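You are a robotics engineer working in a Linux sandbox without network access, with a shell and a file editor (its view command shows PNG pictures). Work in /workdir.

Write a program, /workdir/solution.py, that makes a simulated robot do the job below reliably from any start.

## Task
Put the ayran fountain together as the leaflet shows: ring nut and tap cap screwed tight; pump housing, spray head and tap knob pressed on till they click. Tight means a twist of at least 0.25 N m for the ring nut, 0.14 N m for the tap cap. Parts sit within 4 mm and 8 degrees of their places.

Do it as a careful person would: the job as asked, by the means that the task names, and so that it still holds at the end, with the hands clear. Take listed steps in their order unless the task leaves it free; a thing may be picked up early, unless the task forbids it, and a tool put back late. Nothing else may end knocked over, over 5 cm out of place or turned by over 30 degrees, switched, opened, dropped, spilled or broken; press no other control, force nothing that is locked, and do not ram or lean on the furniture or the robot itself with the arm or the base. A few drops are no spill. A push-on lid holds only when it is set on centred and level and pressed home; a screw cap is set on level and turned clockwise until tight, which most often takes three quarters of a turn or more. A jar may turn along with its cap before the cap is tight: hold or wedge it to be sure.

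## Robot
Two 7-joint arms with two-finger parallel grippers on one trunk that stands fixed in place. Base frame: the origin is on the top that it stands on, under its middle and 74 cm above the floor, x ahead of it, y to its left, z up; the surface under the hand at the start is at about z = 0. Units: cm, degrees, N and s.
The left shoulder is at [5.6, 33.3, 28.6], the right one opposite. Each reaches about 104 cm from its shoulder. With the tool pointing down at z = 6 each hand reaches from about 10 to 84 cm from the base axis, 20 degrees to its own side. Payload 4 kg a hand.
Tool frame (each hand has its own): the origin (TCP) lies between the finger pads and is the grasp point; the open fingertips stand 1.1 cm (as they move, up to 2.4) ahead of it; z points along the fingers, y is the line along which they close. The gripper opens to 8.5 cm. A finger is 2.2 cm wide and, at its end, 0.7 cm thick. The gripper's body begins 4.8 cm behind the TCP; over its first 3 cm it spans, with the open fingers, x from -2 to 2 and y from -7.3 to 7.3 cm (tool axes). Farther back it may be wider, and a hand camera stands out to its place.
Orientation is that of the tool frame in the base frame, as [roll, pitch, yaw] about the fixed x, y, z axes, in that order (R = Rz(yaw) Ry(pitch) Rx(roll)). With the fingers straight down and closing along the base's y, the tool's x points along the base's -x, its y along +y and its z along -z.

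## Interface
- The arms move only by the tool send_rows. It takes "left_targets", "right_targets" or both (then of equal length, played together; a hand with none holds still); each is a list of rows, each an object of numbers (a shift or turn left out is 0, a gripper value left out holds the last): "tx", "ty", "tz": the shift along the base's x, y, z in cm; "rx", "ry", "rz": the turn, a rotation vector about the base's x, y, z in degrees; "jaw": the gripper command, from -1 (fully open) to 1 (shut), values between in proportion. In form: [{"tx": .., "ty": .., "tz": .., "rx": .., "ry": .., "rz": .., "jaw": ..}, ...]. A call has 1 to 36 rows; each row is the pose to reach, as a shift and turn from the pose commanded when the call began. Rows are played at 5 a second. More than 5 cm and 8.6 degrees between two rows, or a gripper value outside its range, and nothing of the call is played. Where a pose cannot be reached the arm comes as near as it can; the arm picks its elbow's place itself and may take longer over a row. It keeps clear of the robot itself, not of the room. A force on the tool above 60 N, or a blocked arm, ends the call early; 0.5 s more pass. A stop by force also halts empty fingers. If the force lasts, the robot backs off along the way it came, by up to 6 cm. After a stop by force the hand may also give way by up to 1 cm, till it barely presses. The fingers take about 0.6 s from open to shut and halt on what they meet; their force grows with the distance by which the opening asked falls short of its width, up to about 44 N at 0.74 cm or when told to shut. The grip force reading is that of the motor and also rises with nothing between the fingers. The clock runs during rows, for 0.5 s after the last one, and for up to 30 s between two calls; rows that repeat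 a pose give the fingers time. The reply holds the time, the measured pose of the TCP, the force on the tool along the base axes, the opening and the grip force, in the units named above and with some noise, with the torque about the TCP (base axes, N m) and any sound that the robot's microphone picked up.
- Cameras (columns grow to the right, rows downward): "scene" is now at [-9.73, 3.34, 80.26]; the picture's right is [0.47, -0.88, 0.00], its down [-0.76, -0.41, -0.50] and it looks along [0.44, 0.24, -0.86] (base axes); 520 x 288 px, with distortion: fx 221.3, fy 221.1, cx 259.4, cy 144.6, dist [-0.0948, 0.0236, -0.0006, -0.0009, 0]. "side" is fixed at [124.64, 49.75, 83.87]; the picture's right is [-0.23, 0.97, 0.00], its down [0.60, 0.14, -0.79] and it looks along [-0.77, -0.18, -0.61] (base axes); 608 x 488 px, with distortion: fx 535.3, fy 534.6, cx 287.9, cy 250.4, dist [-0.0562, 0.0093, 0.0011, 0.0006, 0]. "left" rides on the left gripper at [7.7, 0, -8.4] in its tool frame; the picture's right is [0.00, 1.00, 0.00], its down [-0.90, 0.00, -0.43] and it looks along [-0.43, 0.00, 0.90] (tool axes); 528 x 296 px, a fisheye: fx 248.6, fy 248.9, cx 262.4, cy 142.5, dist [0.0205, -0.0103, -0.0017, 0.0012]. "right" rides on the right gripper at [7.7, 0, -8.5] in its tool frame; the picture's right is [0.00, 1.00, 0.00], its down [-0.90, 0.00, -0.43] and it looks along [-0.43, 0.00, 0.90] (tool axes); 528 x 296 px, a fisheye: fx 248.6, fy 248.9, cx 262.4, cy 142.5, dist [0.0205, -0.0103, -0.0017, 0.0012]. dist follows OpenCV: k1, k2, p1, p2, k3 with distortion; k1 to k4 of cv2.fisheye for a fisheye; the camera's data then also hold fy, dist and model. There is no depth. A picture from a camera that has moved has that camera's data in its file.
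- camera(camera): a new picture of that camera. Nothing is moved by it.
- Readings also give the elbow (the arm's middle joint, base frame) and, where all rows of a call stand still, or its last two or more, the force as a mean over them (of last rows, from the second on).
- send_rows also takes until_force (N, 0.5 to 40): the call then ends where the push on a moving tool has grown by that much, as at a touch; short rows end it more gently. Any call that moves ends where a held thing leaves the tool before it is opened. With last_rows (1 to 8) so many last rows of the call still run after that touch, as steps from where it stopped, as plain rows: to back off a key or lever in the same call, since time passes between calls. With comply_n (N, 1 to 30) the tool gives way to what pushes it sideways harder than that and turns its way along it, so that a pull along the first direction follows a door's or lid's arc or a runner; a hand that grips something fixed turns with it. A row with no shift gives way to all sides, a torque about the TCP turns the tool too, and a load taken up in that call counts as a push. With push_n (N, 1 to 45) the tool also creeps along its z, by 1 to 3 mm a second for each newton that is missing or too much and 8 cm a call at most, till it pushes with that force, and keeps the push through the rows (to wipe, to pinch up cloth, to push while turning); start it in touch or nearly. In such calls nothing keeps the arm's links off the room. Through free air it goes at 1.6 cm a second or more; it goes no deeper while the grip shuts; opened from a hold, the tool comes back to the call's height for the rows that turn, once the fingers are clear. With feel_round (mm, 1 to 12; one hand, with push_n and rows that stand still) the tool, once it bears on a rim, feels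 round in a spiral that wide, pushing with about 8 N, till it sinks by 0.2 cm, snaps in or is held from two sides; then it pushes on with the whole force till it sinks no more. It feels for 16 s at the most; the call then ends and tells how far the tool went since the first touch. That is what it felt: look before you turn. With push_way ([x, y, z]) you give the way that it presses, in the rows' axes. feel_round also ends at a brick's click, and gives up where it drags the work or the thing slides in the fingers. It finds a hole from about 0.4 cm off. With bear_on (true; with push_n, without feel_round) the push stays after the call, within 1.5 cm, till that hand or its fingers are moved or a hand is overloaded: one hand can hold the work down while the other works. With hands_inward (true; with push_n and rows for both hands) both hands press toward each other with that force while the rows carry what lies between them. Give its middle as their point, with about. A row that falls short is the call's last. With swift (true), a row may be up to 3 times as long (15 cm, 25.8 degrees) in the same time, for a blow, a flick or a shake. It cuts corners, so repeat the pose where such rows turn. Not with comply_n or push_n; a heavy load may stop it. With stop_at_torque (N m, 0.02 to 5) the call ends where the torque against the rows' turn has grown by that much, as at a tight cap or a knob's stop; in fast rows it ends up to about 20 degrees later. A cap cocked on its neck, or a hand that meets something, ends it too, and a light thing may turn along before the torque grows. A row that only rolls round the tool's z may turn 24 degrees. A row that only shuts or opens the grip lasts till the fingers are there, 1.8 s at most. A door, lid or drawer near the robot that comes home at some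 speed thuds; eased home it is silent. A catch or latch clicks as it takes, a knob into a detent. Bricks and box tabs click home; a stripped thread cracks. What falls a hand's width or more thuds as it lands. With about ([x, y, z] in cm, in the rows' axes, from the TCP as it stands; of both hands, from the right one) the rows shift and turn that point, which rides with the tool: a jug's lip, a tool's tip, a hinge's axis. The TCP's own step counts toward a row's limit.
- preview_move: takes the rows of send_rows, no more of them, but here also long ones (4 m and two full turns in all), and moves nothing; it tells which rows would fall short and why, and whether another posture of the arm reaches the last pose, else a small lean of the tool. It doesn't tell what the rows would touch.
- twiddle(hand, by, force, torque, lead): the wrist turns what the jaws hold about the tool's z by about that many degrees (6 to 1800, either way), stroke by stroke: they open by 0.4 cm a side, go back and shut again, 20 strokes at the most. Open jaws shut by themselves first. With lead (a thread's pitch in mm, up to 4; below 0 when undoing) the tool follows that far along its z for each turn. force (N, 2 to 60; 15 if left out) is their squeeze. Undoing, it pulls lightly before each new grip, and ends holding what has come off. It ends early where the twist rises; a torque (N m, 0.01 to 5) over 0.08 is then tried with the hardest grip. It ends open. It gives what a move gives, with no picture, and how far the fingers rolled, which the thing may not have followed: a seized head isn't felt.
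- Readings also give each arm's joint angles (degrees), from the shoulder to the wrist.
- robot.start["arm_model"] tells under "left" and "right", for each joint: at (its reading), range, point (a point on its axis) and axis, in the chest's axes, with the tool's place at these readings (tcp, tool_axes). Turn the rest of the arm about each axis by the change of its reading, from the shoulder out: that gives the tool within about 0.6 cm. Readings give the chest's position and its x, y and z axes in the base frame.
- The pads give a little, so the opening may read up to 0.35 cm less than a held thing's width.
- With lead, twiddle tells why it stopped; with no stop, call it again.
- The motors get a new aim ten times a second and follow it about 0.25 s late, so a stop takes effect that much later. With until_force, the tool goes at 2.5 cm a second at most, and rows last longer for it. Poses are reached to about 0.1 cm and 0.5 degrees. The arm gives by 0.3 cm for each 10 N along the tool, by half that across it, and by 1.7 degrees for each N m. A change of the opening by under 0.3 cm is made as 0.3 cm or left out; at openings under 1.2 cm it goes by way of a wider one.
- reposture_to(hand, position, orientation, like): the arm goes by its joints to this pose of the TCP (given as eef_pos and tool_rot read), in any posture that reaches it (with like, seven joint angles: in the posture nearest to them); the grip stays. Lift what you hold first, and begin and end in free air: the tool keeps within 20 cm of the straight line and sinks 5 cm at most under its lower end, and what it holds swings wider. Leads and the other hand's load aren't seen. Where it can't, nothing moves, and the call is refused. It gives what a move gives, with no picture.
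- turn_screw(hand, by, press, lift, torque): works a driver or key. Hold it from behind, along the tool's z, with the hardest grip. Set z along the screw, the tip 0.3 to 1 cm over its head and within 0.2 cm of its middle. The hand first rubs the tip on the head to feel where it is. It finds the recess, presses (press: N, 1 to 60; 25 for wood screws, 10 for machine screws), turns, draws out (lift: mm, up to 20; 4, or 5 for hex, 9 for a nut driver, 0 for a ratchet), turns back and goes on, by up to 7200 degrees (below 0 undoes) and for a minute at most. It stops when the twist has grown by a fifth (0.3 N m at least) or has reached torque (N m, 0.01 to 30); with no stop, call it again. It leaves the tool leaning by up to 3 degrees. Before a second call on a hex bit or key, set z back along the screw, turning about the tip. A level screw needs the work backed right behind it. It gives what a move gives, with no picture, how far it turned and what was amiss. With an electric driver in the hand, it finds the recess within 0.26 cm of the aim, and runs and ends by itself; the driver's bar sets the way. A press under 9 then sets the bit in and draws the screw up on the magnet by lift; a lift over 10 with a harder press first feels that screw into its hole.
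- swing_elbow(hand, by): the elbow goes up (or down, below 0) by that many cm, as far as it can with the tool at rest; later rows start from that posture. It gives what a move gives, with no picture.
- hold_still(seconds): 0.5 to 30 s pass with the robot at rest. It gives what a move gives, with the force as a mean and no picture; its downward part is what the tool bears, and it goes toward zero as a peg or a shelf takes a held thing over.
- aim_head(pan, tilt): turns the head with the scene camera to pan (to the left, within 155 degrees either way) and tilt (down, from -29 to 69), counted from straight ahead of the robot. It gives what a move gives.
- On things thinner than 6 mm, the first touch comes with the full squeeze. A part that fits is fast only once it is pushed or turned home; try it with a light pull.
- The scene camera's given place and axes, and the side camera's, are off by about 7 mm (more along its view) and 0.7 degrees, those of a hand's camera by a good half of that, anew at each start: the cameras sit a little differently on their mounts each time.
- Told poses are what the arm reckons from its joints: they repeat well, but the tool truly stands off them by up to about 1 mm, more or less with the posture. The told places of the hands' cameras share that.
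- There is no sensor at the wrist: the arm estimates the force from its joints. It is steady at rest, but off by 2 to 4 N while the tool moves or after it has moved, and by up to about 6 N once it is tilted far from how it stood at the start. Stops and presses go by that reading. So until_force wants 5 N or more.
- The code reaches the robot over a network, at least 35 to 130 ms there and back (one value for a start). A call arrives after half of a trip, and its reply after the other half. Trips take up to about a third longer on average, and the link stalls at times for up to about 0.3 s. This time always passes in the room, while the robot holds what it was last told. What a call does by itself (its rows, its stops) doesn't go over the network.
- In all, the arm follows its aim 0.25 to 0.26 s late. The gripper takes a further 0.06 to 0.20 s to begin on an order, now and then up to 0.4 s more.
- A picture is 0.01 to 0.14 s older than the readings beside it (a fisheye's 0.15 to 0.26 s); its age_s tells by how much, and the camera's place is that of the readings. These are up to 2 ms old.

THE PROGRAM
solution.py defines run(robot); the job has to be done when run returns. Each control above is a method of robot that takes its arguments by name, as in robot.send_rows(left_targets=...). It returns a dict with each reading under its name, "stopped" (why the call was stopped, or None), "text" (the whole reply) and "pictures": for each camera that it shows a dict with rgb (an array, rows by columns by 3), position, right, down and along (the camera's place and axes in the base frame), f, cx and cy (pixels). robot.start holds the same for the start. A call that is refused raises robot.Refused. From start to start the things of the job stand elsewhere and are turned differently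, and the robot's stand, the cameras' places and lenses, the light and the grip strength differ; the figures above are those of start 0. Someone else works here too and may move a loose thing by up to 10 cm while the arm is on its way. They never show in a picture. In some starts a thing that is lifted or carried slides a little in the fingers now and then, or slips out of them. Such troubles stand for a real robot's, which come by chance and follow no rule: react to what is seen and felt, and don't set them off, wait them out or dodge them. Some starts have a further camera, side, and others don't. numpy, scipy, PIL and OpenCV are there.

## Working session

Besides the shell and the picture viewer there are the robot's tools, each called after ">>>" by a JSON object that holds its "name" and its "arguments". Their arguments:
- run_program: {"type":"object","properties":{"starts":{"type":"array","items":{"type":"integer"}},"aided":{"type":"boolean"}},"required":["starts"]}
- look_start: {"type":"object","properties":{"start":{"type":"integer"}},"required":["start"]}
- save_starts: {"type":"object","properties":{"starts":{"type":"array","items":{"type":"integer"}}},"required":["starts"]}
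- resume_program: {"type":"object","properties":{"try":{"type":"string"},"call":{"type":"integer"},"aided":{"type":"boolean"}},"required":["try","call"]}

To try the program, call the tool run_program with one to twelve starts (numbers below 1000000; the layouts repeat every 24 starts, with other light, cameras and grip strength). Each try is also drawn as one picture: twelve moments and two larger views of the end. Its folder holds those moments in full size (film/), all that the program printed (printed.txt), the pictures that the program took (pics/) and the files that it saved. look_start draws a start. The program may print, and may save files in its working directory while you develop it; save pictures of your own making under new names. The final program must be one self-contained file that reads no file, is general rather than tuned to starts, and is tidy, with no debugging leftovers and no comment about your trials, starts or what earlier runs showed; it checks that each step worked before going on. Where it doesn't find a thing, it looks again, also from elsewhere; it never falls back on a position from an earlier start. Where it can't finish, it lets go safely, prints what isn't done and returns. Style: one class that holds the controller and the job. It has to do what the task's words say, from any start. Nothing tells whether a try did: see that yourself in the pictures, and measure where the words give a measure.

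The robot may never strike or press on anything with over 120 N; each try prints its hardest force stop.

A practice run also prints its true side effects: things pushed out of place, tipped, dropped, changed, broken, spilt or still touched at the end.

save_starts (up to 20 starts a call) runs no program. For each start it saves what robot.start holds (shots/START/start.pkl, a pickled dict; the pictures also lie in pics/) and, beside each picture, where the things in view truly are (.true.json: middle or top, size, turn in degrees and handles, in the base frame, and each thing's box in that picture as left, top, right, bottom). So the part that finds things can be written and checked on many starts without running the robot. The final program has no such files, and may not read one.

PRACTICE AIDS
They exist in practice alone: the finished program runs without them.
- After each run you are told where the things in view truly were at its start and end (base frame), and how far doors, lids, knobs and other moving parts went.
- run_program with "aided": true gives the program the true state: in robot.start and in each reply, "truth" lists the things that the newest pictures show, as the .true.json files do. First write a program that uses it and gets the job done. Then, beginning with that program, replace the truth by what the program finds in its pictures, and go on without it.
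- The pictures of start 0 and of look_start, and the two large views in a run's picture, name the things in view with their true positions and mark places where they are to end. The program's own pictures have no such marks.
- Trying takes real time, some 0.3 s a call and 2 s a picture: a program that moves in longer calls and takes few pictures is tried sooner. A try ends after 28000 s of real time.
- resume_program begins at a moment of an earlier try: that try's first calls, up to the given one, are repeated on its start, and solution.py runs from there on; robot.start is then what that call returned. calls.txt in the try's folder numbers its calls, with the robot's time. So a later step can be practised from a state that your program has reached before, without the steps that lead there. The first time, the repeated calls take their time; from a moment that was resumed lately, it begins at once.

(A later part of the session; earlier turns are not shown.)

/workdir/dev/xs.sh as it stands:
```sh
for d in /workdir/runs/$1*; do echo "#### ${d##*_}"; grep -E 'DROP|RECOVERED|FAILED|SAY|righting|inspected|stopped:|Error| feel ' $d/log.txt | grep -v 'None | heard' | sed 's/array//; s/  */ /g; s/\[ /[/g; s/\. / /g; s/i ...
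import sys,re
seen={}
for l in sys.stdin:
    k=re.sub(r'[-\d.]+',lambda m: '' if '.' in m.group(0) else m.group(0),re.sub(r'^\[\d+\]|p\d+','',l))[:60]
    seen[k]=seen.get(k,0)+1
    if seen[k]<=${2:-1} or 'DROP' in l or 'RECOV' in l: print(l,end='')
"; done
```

>>> {"name": "run_program", "arguments": {"starts": [262,263,270,257], "aided": true}}

```text
start 262: the program ran to its end; ended at 2264 s after 959 calls; force stops 1, the hardest at 60 N; side effects: none; picture: runs/034_start262/film.png
truly, at the start (base frame, cm): ayran fountain middle [31.4, 26.4, 9.4], turned 80.0 degrees; drip tray middle [47.7, 44.4, 1.1], turned 88.0 degrees; drip grid middle [49.1, 60.1, 1.0], turned 69.0 degrees; basin gasket middle [38.2, 44.6, 0.4], turned 99.0 degrees; copper basin middle [32.6, -5.6, 3.0], turned 69.0 degrees; impeller middle [39.2, 63.6, 0.9], turned 104.0 degrees; riser tube middle [29.5, 46.8, 5.8], turned 112.0 degrees; froth dish middle [24.8, 62.8, 1.7], turned 86.0 degrees; tap piston middle [27.4, 52.0, 4.6], turned 112.0 degrees; ring nut middle [39.3, 54.8, 0.8], turned 73.0 degrees; pump housing middle [38.7, 72.5, 2.6], turned 84.0 degrees; spray head middle [24.6, 74.0, 1.4], turned 85.0 degrees; tap cap middle [45.9, 69.9, 0.8], turned 79.0 degrees; tap knob middle [40.3, 80.6, 1.2], turned 77.0 degrees; leaflet middle [8.1, 62.4, 13.3], turned 90.0 degrees; drying block middle [28.5, 49.4, 1.4], turned 112.0 degrees
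truly, at the end (base frame, cm): ayran fountain middle [31.3, 26.4, 9.4], turned 79.0 degrees; drip tray middle [41.4, 24.5, 2.3], turned 80.0 degrees; drip grid middle [41.4, 24.5, 3.6], turned 80.0 degrees; basin gasket middle [27.0, 27.2, 13.9], turned 33.0 degrees; copper basin middle [29.5, 26.7, 17.3], turned 80.0 degrees; impeller middle [26.9, 27.3, 17.8], turned 48.0 degrees; riser tube middle [22.2, 39.8, 1.4], turned 72.0 degrees; froth dish middle [33.2, 64.2, 1.7], turned 86.0 degrees; tap piston middle [28.1, 50.1, 4.6], turned 112.0 degrees; ring nut middle [26.9, 27.2, 15.5], turned 11.0 degrees; pump housing middle [26.9, 27.2, 18.9], turned 26.0 degrees; spray head middle [24.6, 74.0, 1.4], turned 85.0 degrees; tap cap middle [45.9, 69.9, 0.8], turned 79.0 degrees; tap knob middle [40.3, 80.6, 1.2], turned 77.0 degrees; leaflet middle [8.1, 62.4, 13.3], turned 90.0 degrees; drying block middle [29.1, 47.5, 1.4], turned 112.0 degrees

start 263: the program ran to its end; ended at 328 s after 170 calls; force stops 0; side effects: none; picture: runs/034_start263/film.png
truly, at the start (base frame, cm): ayran fountain middle [35.7, 27.5, 9.4], turned 91.0 degrees; drip tray middle [48.8, 46.0, 1.1], turned 92.0 degrees; drip grid middle [50.4, 57.3, 1.0], turned 100.0 degrees; basin gasket middle [40.8, 43.3, 0.4], turned 97.0 degrees; copper basin middle [36.1, -2.2, 3.0], turned 80.0 degrees; impeller middle [41.2, 64.7, 0.9], turned 79.0 degrees; riser tube middle [31.4, 41.8, 5.8], turned 93.0 degrees; froth dish middle [27.8, 60.6, 1.7], turned 76.0 degrees; tap piston middle [31.1, 47.4, 4.6], turned 93.0 degrees; ring nut middle [40.7, 53.9, 0.8], turned 81.0 degrees; pump housing middle [39.4, 76.0, 2.6], turned 109.0 degrees; spray head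 middle [27.9, 77.4, 1.4], turned 71.0 degrees; tap cap middle [47.6, 69.3, 0.8], turned 56.0 degrees; tap knob middle [50.0, 75.9, 1.2], turned 112.0 degrees; drying block middle [31.3, 44.6, 1.4], turned 93.0 degrees; leaflet middle [5.1, 66.4, 13.3], turned 74.0 degrees
truly, at the end (base frame, cm): ayran fountain middle [35.7, 27.5, 9.4], turned 91.0 degrees; drip tray middle [48.7, 46.0, 1.1], turned 92.0 degrees; drip grid middle [50.4, 57.3, 1.0], turned 100.0 degrees; basin gasket middle [40.8, 43.3, 0.4], turned 97.0 degrees; copper basin middle [36.1, -2.2, 3.0], turned 80.0 degrees; impeller middle [41.2, 64.7, 0.9], turned 79.0 degrees; riser tube middle [31.4, 41.8, 5.8], turned 93.0 degrees; froth dish middle [27.8, 60.6, 1.7], turned 76.0 degrees; tap piston middle [31.1, 47.4, 4.6], turned 93.0 degrees; ring nut middle [40.7, 53.9, 0.8], turned 81.0 degrees; pump housing middle [39.4, 76.0, 2.6], turned 109.0 degrees; spray head middle [27.9, 77.4, 1.4], turned 71.0 degrees; tap cap middle [47.6, 69.3, 0.8], turned 56.0 degrees; tap knob middle [50.0, 75.9, 1.2], turned 112.0 degrees; drying block middle [31.3, 44.6, 1.4], turned 93.0 degrees

start 270: the program ran to its end; ended at 578 s after 307 calls; force stops 0; side effects: none; picture: runs/034_start270/film.png
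truly, at the start (base frame, cm): ayran fountain middle [30.9, 2.8, 9.4], turned 90.0 degrees; drip tray middle [39.5, 20.7, 1.1], turned 88.0 degrees; drip grid middle [40.4, 37.0, 1.0], turned 95.0 degrees; basin gasket middle [29.6, 23.6, 0.4], turned 81.0 degrees; copper basin middle [29.1, -24.4, 3.0], turned 84.0 degrees; impeller middle [22.1, 41.9, 0.9], turned 115.0 degrees; riser tube middle [6.3, 13.6, 5.8], turned 79.0 degrees; froth dish middle [17.6, 30.5, 1.7], turned 83.0 degrees; tap piston middle [7.3, 19.2, 4.6], turned 79.0 degrees; ring nut middle [29.5, 32.9, 0.8], turned 82.0 degrees; pump housing middle [21.6, 49.9, 2.6], turned 93.0 degrees; spray head middle [6.1, 41.9, 1.4], turned 116.0 degrees; tap cap middle [41.3, 49.7, 0.8], turned 80.0 degrees; tap knob middle [35.5, 55.3, 1.2], turned 72.0 degrees
truly, at the end (base frame, cm): ayran fountain middle [30.9, 2.8, 9.4], turned 90.0 degrees; drip tray middle [41.1, 2.7, 2.3], turned 90.0 degrees; drip grid middle [41.1, 2.8, 3.6], turned 90.0 degrees; basin gasket middle [26.4, 2.7, 13.9], turned -118.0 degrees; copper basin middle [34.8, -24.2, 3.0], turned 99.0 degrees; impeller middle [22.1, 41.9, 0.9], turned 115.0 degrees; riser tube middle [6.3, 13.6, 5.8], turned 79.0 degrees; froth dish middle [17.6, 30.5, 1.7], turned 83.0 degrees; tap piston middle [7.3, 19.2, 4.6], turned 79.0 degrees; ring nut middle [29.5, 32.9, 0.8], turned 82.0 degrees; pump housing middle [21.6, 49.9, 2.6], turned 93.0 degrees; spray head middle [6.1, 41.9, 1.4], turned 116.0 degrees; tap cap middle [41.3, 49.7, 0.8], turned 80.0 degrees; tap knob middle [35.5, 55.3, 1.2], turned 72.0 degrees; drying block middle [6.8, 16.4, 1.4], turned 79.0 degrees

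start 257: the program ran to its end; ended at 1974 s after 872 calls; force stops 1, the hardest at 92 N; side effects: none; picture: runs/034_start257/film.png
truly, at the start (base frame, cm): ayran fountain middle [38.6, 24.7, 9.4], turned 89.0 degrees; drip tray middle [50.2, 47.0, 1.1], turned 91.0 degrees; drip grid middle [50.8, 60.1, 1.0], turned 91.0 degrees; basin gasket middle [37.7, 44.5, 0.4], turned 78.0 degrees; copper basin middle [32.0, -1.8, 3.0], turned 81.0 degrees; impeller middle [38.5, 62.4, 0.9], turned 83.0 degrees; riser tube middle [26.3, 44.8, 5.8], turned 116.0 degrees; froth dish middle [28.5, 61.8, 1.7], turned 85.0 degrees; tap piston middle [23.9, 49.8, 4.6], turned 116.0 degrees; ring nut middle [39.5, 55.5, 0.8], turned 84.0 degrees; pump housing middle [38.9, 71.2, 2.6], turned 75.0 degrees; spray head middle [30.0, 77.4, 1.4], turned 111.0 degrees; tap cap middle [52.4, 68.3, 0.8], turned 110.0 degrees; tap knob middle [49.8, 73.9, 1.2], turned 105.0 degrees; leaflet middle [2.9, 62.4, 13.3], turned 71.0 degrees; drying block middle [25.1, 47.3, 1.4], turned 116.0 degrees
truly, at the end (base frame, cm): ayran fountain middle [42.8, 30.5, 9.4], turned 86.0 degrees; drip tray middle [53.1, 29.9, 2.3], turned 86.0 degrees; drip grid middle [53.1, 29.8, 3.6], turned 86.0 degrees; basin gasket middle [38.4, 30.8, 13.9], turned -56.0 degrees; copper basin middle [40.9, 30.7, 17.3], turned 86.0 degrees; impeller middle [38.3, 30.9, 17.8], turned 38.0 degrees; riser tube middle [10.8, 38.8, 1.2], turned -158.0 degrees; froth dish middle [28.5, 61.8, 1.7], turned 85.0 degrees; tap piston middle [24.1, 49.9, 4.6], turned 119.0 degrees; ring nut middle [38.3, 30.9, 15.5], turned 8.0 degrees; pump housing middle [38.3, 30.9, 18.9], turned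 28.0 degrees; spray head middle [30.0, 77.4, 1.4], turned 111.0 degrees; tap cap middle [52.4, 68.3, 0.8], turned 110.0 degrees; tap knob middle [49.8, 73.9, 1.2], turned 105.0 degrees; drying block middle [25.4, 47.4, 1.4], turned 119.0 degrees
```

```bash
cd /workdir; dev/xs.sh 034 1 | cut -c1-150; grep -E 'sighted (fountain|basin)|SAY|hover' runs/034_start263/log.txt | cut -c1-140 | head -12;  grep -E 'sighted (fountain|basin)|SAY|handier' runs/034_start270/log.txt | cut -c1-140 | head -30
```

```text
#### start257
[57] SAY tray: the fountain has been moved
[61] feel tray 0.3499097994001783
[81] insp fountain p27 s0.88 tilt 0 at [38.22 30.86 0 ] true [42.8, 30.5, 9.4] 0
[104] insp tray p32 s0.85 tilt 0 at [49.5 46.72 0 ] true [49.6, 46.7, 1.1] 0
[254] SAY nut: it did not get tight
[264] twiddle stopped: the twist at the wrist rose to the torque asked for | heard None
[316] send_rows stopped: stopped in row 8 (left hand): the force on the tool changed by as much as was asked; the commanded pose n
RECOVERED riser (([26.2, 44.8, 8.5]), 26.0, 0)
DROP riser 7 (([10.8, 38.8, -1 ]), -248.0, 94)
[350] insp riser p99 s0.16 tilt 5 at [26.63 44.95 0.5 ] true [10.8, 38.8, 1.2] 94
[354] insp riser p100 s0.00 tilt 94 at [15.03 76.68 0 ] true [10.8, 38.8, 1.2] 94
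[363] insp riser p103 s0.04 tilt 129 at [48.49 -2.57 0 ] true [10.8, 38.8, 1.2] 94
[400] insp riser p114 s0.23 tilt 3 at [28.72 43.84 0.5 ] true [10.8, 38.8, 1.2] 94
[430] insp riser p125 s0.19 tilt 0 at [29.39 44.72 0.5 ] true [10.8, 38.8, 1.2] 94
[434] SAY riser: the riser is nowhere to be seen
[462] insp riser p135 s0.24 tilt 131 at [28.45 62.11 0 ] true [10.8, 38.8, 1.2] 94
[499] insp riser p146 s0.26 tilt 24 at [27.39 43.66 0.5 ] true [10.8, 38.8, 1.2] 94
[529] insp riser p157 s0.17 tilt 33 at [26.64 43.16 0.5 ] true [10.8, 38.8, 1.2] 94
[553] insp riser p164 s0.00 tilt 94 at [15 76.65 0 ] true [10.8, 38.8, 1.2] 94
[561] insp riser p167 s0.25 tilt 140 at [28.56 62.57 -0 ] true [10.8, 38.8, 1.2] 94
[598] insp riser p178 s0.17 tilt 4 at [26.67 44.93 0.5 ] true [10.8, 38.8, 1.2] 94
[628] insp riser p189 s0.19 tilt 32 at [26.61 43.33 0.5 ] true [10.8, 38.8, 1.2] 94
[634] insp riser p191 s0.00 tilt 94 at [13.38 67.28 -0 ] true [10.8, 38.8, 1.2] 94
FAILED riser (([10.8, 38.8, -1 ]), -248.0, 94)
[652] insp riser p197 s0.20 tilt 22 at [27.45 43.55 0.5 ] true [10.8, 38.8, 1.2] 94
[664] insp riser p201 s0.22 tilt 105 at [27.07 61.82 0 ] true [10.8, 38.8, 1.2] 94
[701] insp riser p212 s0.25 tilt 21 at [27.43 43.69 0.5 ] true [10.8, 38.8, 1.2] 94
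[711] insp riser p216 s0.52 tilt 116 at [54.53 28.51 0 ] true [10.8, 38.8, 1.2] 94
[711] righting riser 116 94 cost 28.2 [23.6] [55 25 3 -256 -11 -0.] [52 50 3 -120 11 0.]
[713] SAY riser: the fingers met something on their way to it
[815] insp riser p249 s0.19 tilt 2 at [27.22 45.48 0.5 ] true [10.8, 38.8, 1.2] 94
[870] send_rows stopped: stopped in row 10 (left hand): the force on the tool passed its limit at 92 N (the readings are from afte
[870] SAY riser: the left hand did not get where it was sent
FAILED fit riser (([10.8, 38.8, -1 ]), -248.0, 94)
#### start262
[188] SAY nut: it did not get tight
[195] twiddle stopped: the twist at the wrist rose to the torque asked for | heard None
[251] send_rows stopped: stopped in row 9 (left hand): the force on the tool changed by as much as was asked; the commanded pose n
RECOVERED riser (([29.5, 46.8, 8.5]), 22.0, 0)
DROP riser 13 (([35.5, 48.8, -0.8]), 20.0, 107)
[288] insp riser p81 s0.18 tilt 3 at [29.82 46.9 0.5 ] true [35.5, 48.8, 2.3] 107
[295] insp riser p84 s0.50 tilt 94 at [29.91 49.87 0 ] true [35.5, 48.8, 2.3] 107
[295] righting riser 94 0 cost 410.3 [391.1] [29 55 3 -74 -42 0.] [29 48 11 -240 52 -0.]
[298] SAY riser: the fingers met something on their way to it
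[313] insp riser p88 s0.17 tilt 2 at [31.57 46.98 0.5 ] true [36.0, 47.8, 2.3] 107
[320] insp riser p91 s0.49 tilt 106 at [35.94 47.75 0 ] true [36.0, 47.8, 2.3] 107
[320] righting riser 106 94 cost 4.4 [0.] [38 49 3 -151 -1 0.] [39 57 3 -90 11 0.]
[351] insp riser p98 s0.16 tilt 0 at [32.19 45.01 0.5 ] true [39.4, 55.0, 1.2] 94
[364] insp riser p101 s0.44 tilt 94 at [38.76 54.9 0 ] true [39.4, 55.0, 1.2] 94
[364] righting riser 94 0 cost 6.5 [6.3] [39 56 3 -270 37 -0.] [32 45 7 -180 -57 0.]
[396] insp riser p108 s0.66 tilt 0 at [30.18 44.96 0.5 ] true [30.2, 44.9, 5.8] 0
RECOVERED riser (([30.4, 46.6, 8.2]), -215.0, 0)
DROP riser 13 (([22.2, 39.8, -0.7]), -18.0, 86)
[431] insp riser p118 s0.13 tilt 0 at [32.17 45.11 0.5 ] true [22.2, 39.8, 1.4] 86
[433] insp riser p119 s0.00 tilt 94 at [14.32 85.39 0 ] true [22.2, 39.8, 1.4] 86
[503] insp riser p141 s0.14 tilt 2 at [31.45 46.66 0.5 ] true [22.2, 39.8, 1.4] 86
[507] SAY riser: the riser is nowhere to be seen
[522] insp riser p147 s0.11 tilt 6 at [32.17 44.77 0.5 ] true [22.2, 39.8, 1.4] 86
[569] insp riser p163 s0.69 tilt 82 at [24.4 36.46 0 ] true [22.2, 39.8, 1.4] 86
[569] righting riser 82 94 cost 1637.4 [1632.7] [20 37 4 171 7 0.] [40 41 3 -60 19 -0.]
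[570] send_rows stopped: stopped in row 16 (left hand): the force on the tool passed its limit at 60 N (the readings are from afte
[570] SAY riser: the left hand did not get where it was sent
[661] insp riser p190 s0.19 tilt 0 at [30.7 47.3 0.5] true [22.2, 39.8, 1.4] 86
FAILED riser (([22.2, 39.8, -0.7]), -18.0, 86)
[688] insp riser p197 s0.14 tilt 9 at [31.87 44.06 0.5 ] true [22.2, 39.8, 1.4] 86
[785] insp riser p227 s0.13 tilt 3 at [32.09 44.77 0.5 ] true [22.2, 39.8, 1.4] 86
[793] insp riser p231 s0.33 tilt 132 at [20.91 40.17 0 ] true [22.2, 39.8, 1.4] 86
[920] insp riser p271 s0.17 tilt 1 at [31.55 46.78 0.5 ] true [22.2, 39.8, 1.4] 86
FAILED fit riser (([22.2, 39.8, -0.7]), -18.0, 86)
#### start263
[74] SAY tray: the fountain has been moved
[102] insp tray p34 s0.84 tilt 0 at [48.74 45.89 0 ] true [48.8, 45.9, 1.1] 0
FAILED fit tray (([30.6, 45.1, 15 ]), -268.0, 1)
#### start270
[80] send_rows stopped: stopped in row 4 (left hand): the held thing left the tool; the commanded pose is now the measured one | h
[80] SAY grid: it slipped out of the fingers
[102] insp grid p32 s0.71 tilt 0 at [41.55 39.39 0 ] true [41.5, 39.4, 1.0] 0
[139] send_rows stopped: stopped in row 10 (left hand): the held thing left the tool; the commanded pose is now the measured one |
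[139] SAY gasket: it slipped out of the fingers
[155] insp gasket p50 s0.92 tilt 0 at [29.82 19.86 0 ] true [29.7, 19.9, 0.4] 180
[222] SAY basin: the fountain has been moved
[241] insp basin p74 s0.88 tilt 0 at [32.14 -24.78 -0 ] true [34.8, -24.3, 3.0] 0
[278] insp basin p86 s0.88 tilt 0 at [32.2 -24.79 0 ] true [34.9, -24.3, 3.0] 0
FAILED fit basin (([26.4, 2.8, 19.9]), 0.0, 1)
[72] hover tray p26 w 0.29 stance [ 34.9  46.3  19.2 -88.3 -25.3  -0.3] belief [-0.8  -4.28 -4.15] true [-0.81 -4.37 -4.24] tilt 0 to seat [
[74] sighted fountain p27 sup 0.31 shift [-0.   -0.03] err [-0.09 -0.06  0.  ] yaw 88.9
[74] SAY tray: the fountain has been moved
[76] hover tray p28 w 0.29 stance [  50.    41.7    8.1 -178.6  -25.1   -0.1] belief [-0.8  -4.28 -4.15] true [-0.75 -4.33 -4.28] tilt 0 to 
[82] sighted fountain p29 sup 0.63 shift [-0.05 -0.01] err [-0.14 -0.04  0.  ] yaw -89.2
[117] hover tray p39 w 0.29 stance [ 34.8  46.3  19.2 -88.4 -24.6   0.3] belief [-0.78 -4.3  -4.18] true [-0.84 -4.28 -4.22] tilt 1 to seat 
[119] sighted fountain p40 sup 0.29 shift [ 0.   -0.11] err [-0.09 -0.14  0.  ] yaw 88.9
[119] SAY tray: the fountain has been moved
[121] hover tray p41 w 0.29 stance [  49.9   41.6    8.2 -178.8  -24.6    0. ] belief [-0.78 -4.3  -4.18] true [-0.78 -4.34 -4.23] tilt 0 to
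[127] sighted fountain p42 sup 0.62 shift [-0.03  0.01] err [-0.12 -0.03  0.  ] yaw -89.0
[162] hover tray p52 w 0.29 stance [ 34.9  46.3  19.3 -88.3 -24.4   0.1] belief [-0.77 -4.36 -4.28] true [-0.76 -4.33 -4.36] tilt 1 to seat 
[164] sighted fountain p53 sup 0.29 shift [0.02 0.01] err [-0.07 -0.02  0.  ] yaw 89.0
[61] sighted fountain p20 sup 0.69 shift [-0.04 -0.03] err [-0.06 -0.14  0.  ] yaw -0.2
[80] SAY grid: it slipped out of the fingers
[86] sighted fountain p27 sup 0.87 shift [-0.05 -0.02] err [-0.07 -0.13  0.  ] yaw -0.3
[119] sighted fountain p38 sup 0.65 shift [ 0.03 -0.03] err [ 0.01 -0.14  0.  ] yaw -0.2
[139] SAY gasket: it slipped out of the fingers
[143] sighted fountain p45 sup 0.86 shift [-0.04  0.02] err [-0.06 -0.09  0.  ] yaw -0.1
[174] sighted fountain p56 sup 0.76 shift [0.04 0.02] err [ 0.02 -0.09  0.  ] yaw -0.4
[174] sighted fountain p56 sup 0.76 shift [0.04 0.02] err [ 0.02 -0.09  0.  ] yaw -0.4
[193] sighted basin p60 sup 0.83 shift [0.01 0.06] err [-0.08 -0.15  0.  ] yaw 0.1
[193] handier [ 6  0 15] 14.9 4.0
[197] sighted basin p61 sup 0.89 shift [0.06 0.01] err [-0.03 -0.15  0.  ] yaw -0.2
[206] sighted basin p64 sup 0.86 shift [-0.13  0.  ] err [-0.06 -0.06  0.  ] yaw -0.1
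[206] handier [0 0 0] 0.7 0.7
[213] sighted basin p65 sup 0.84 shift [0.03 0.01] err [-0.03 -0.05  0.  ] yaw -0.3
[222] sighted fountain p69 sup 0.09 shift [-0.47  1.13] err [-0.46  1.03  0.  ] yaw -0.4
[222] SAY basin: the fountain has been moved
[233] sighted fountain p71 sup 0.87 shift [-0.07 -0.02] err [-0.06 -0.11  0.  ] yaw -0.4
[245] sighted basin p76 sup 0.85 shift [-0.02 -0.04] err [-0.01 -0.11  0.  ] yaw -0.2
[245] handier [0 0 0] 0.7 0.7
[252] sighted basin p77 sup 0.85 shift [0.03 0.02] err [ 0.02 -0.09  0.  ] yaw -0.4
[261] sighted fountain p81 sup 0.05 shift [-0.66  0.48] err [-0.64  0.39  0.  ] yaw 1.2
[261] SAY basin: the fountain has been moved
[272] sighted fountain p83 sup 0.86 shift [-0.09 -0.04] err [-0.07 -0.13  0.  ] yaw -0.3
[282] sighted basin p88 sup 0.84 shift [-0.06 -0.01] err [-0.09 -0.08  0.  ] yaw 0.1
[282] handier [0 0 0] 0.7 0.7
[289] sighted basin p89 sup 0.89 shift [ 0.05 -0.01] err [-0.04 -0.09  0.  ] yaw -0.1
[298] sighted fountain p93 sup 0.07 shift [-0.79 -0.41] err [-0.78 -0.5   0.  ] yaw 0.5
[298] SAY basin: the fountain has been moved
```

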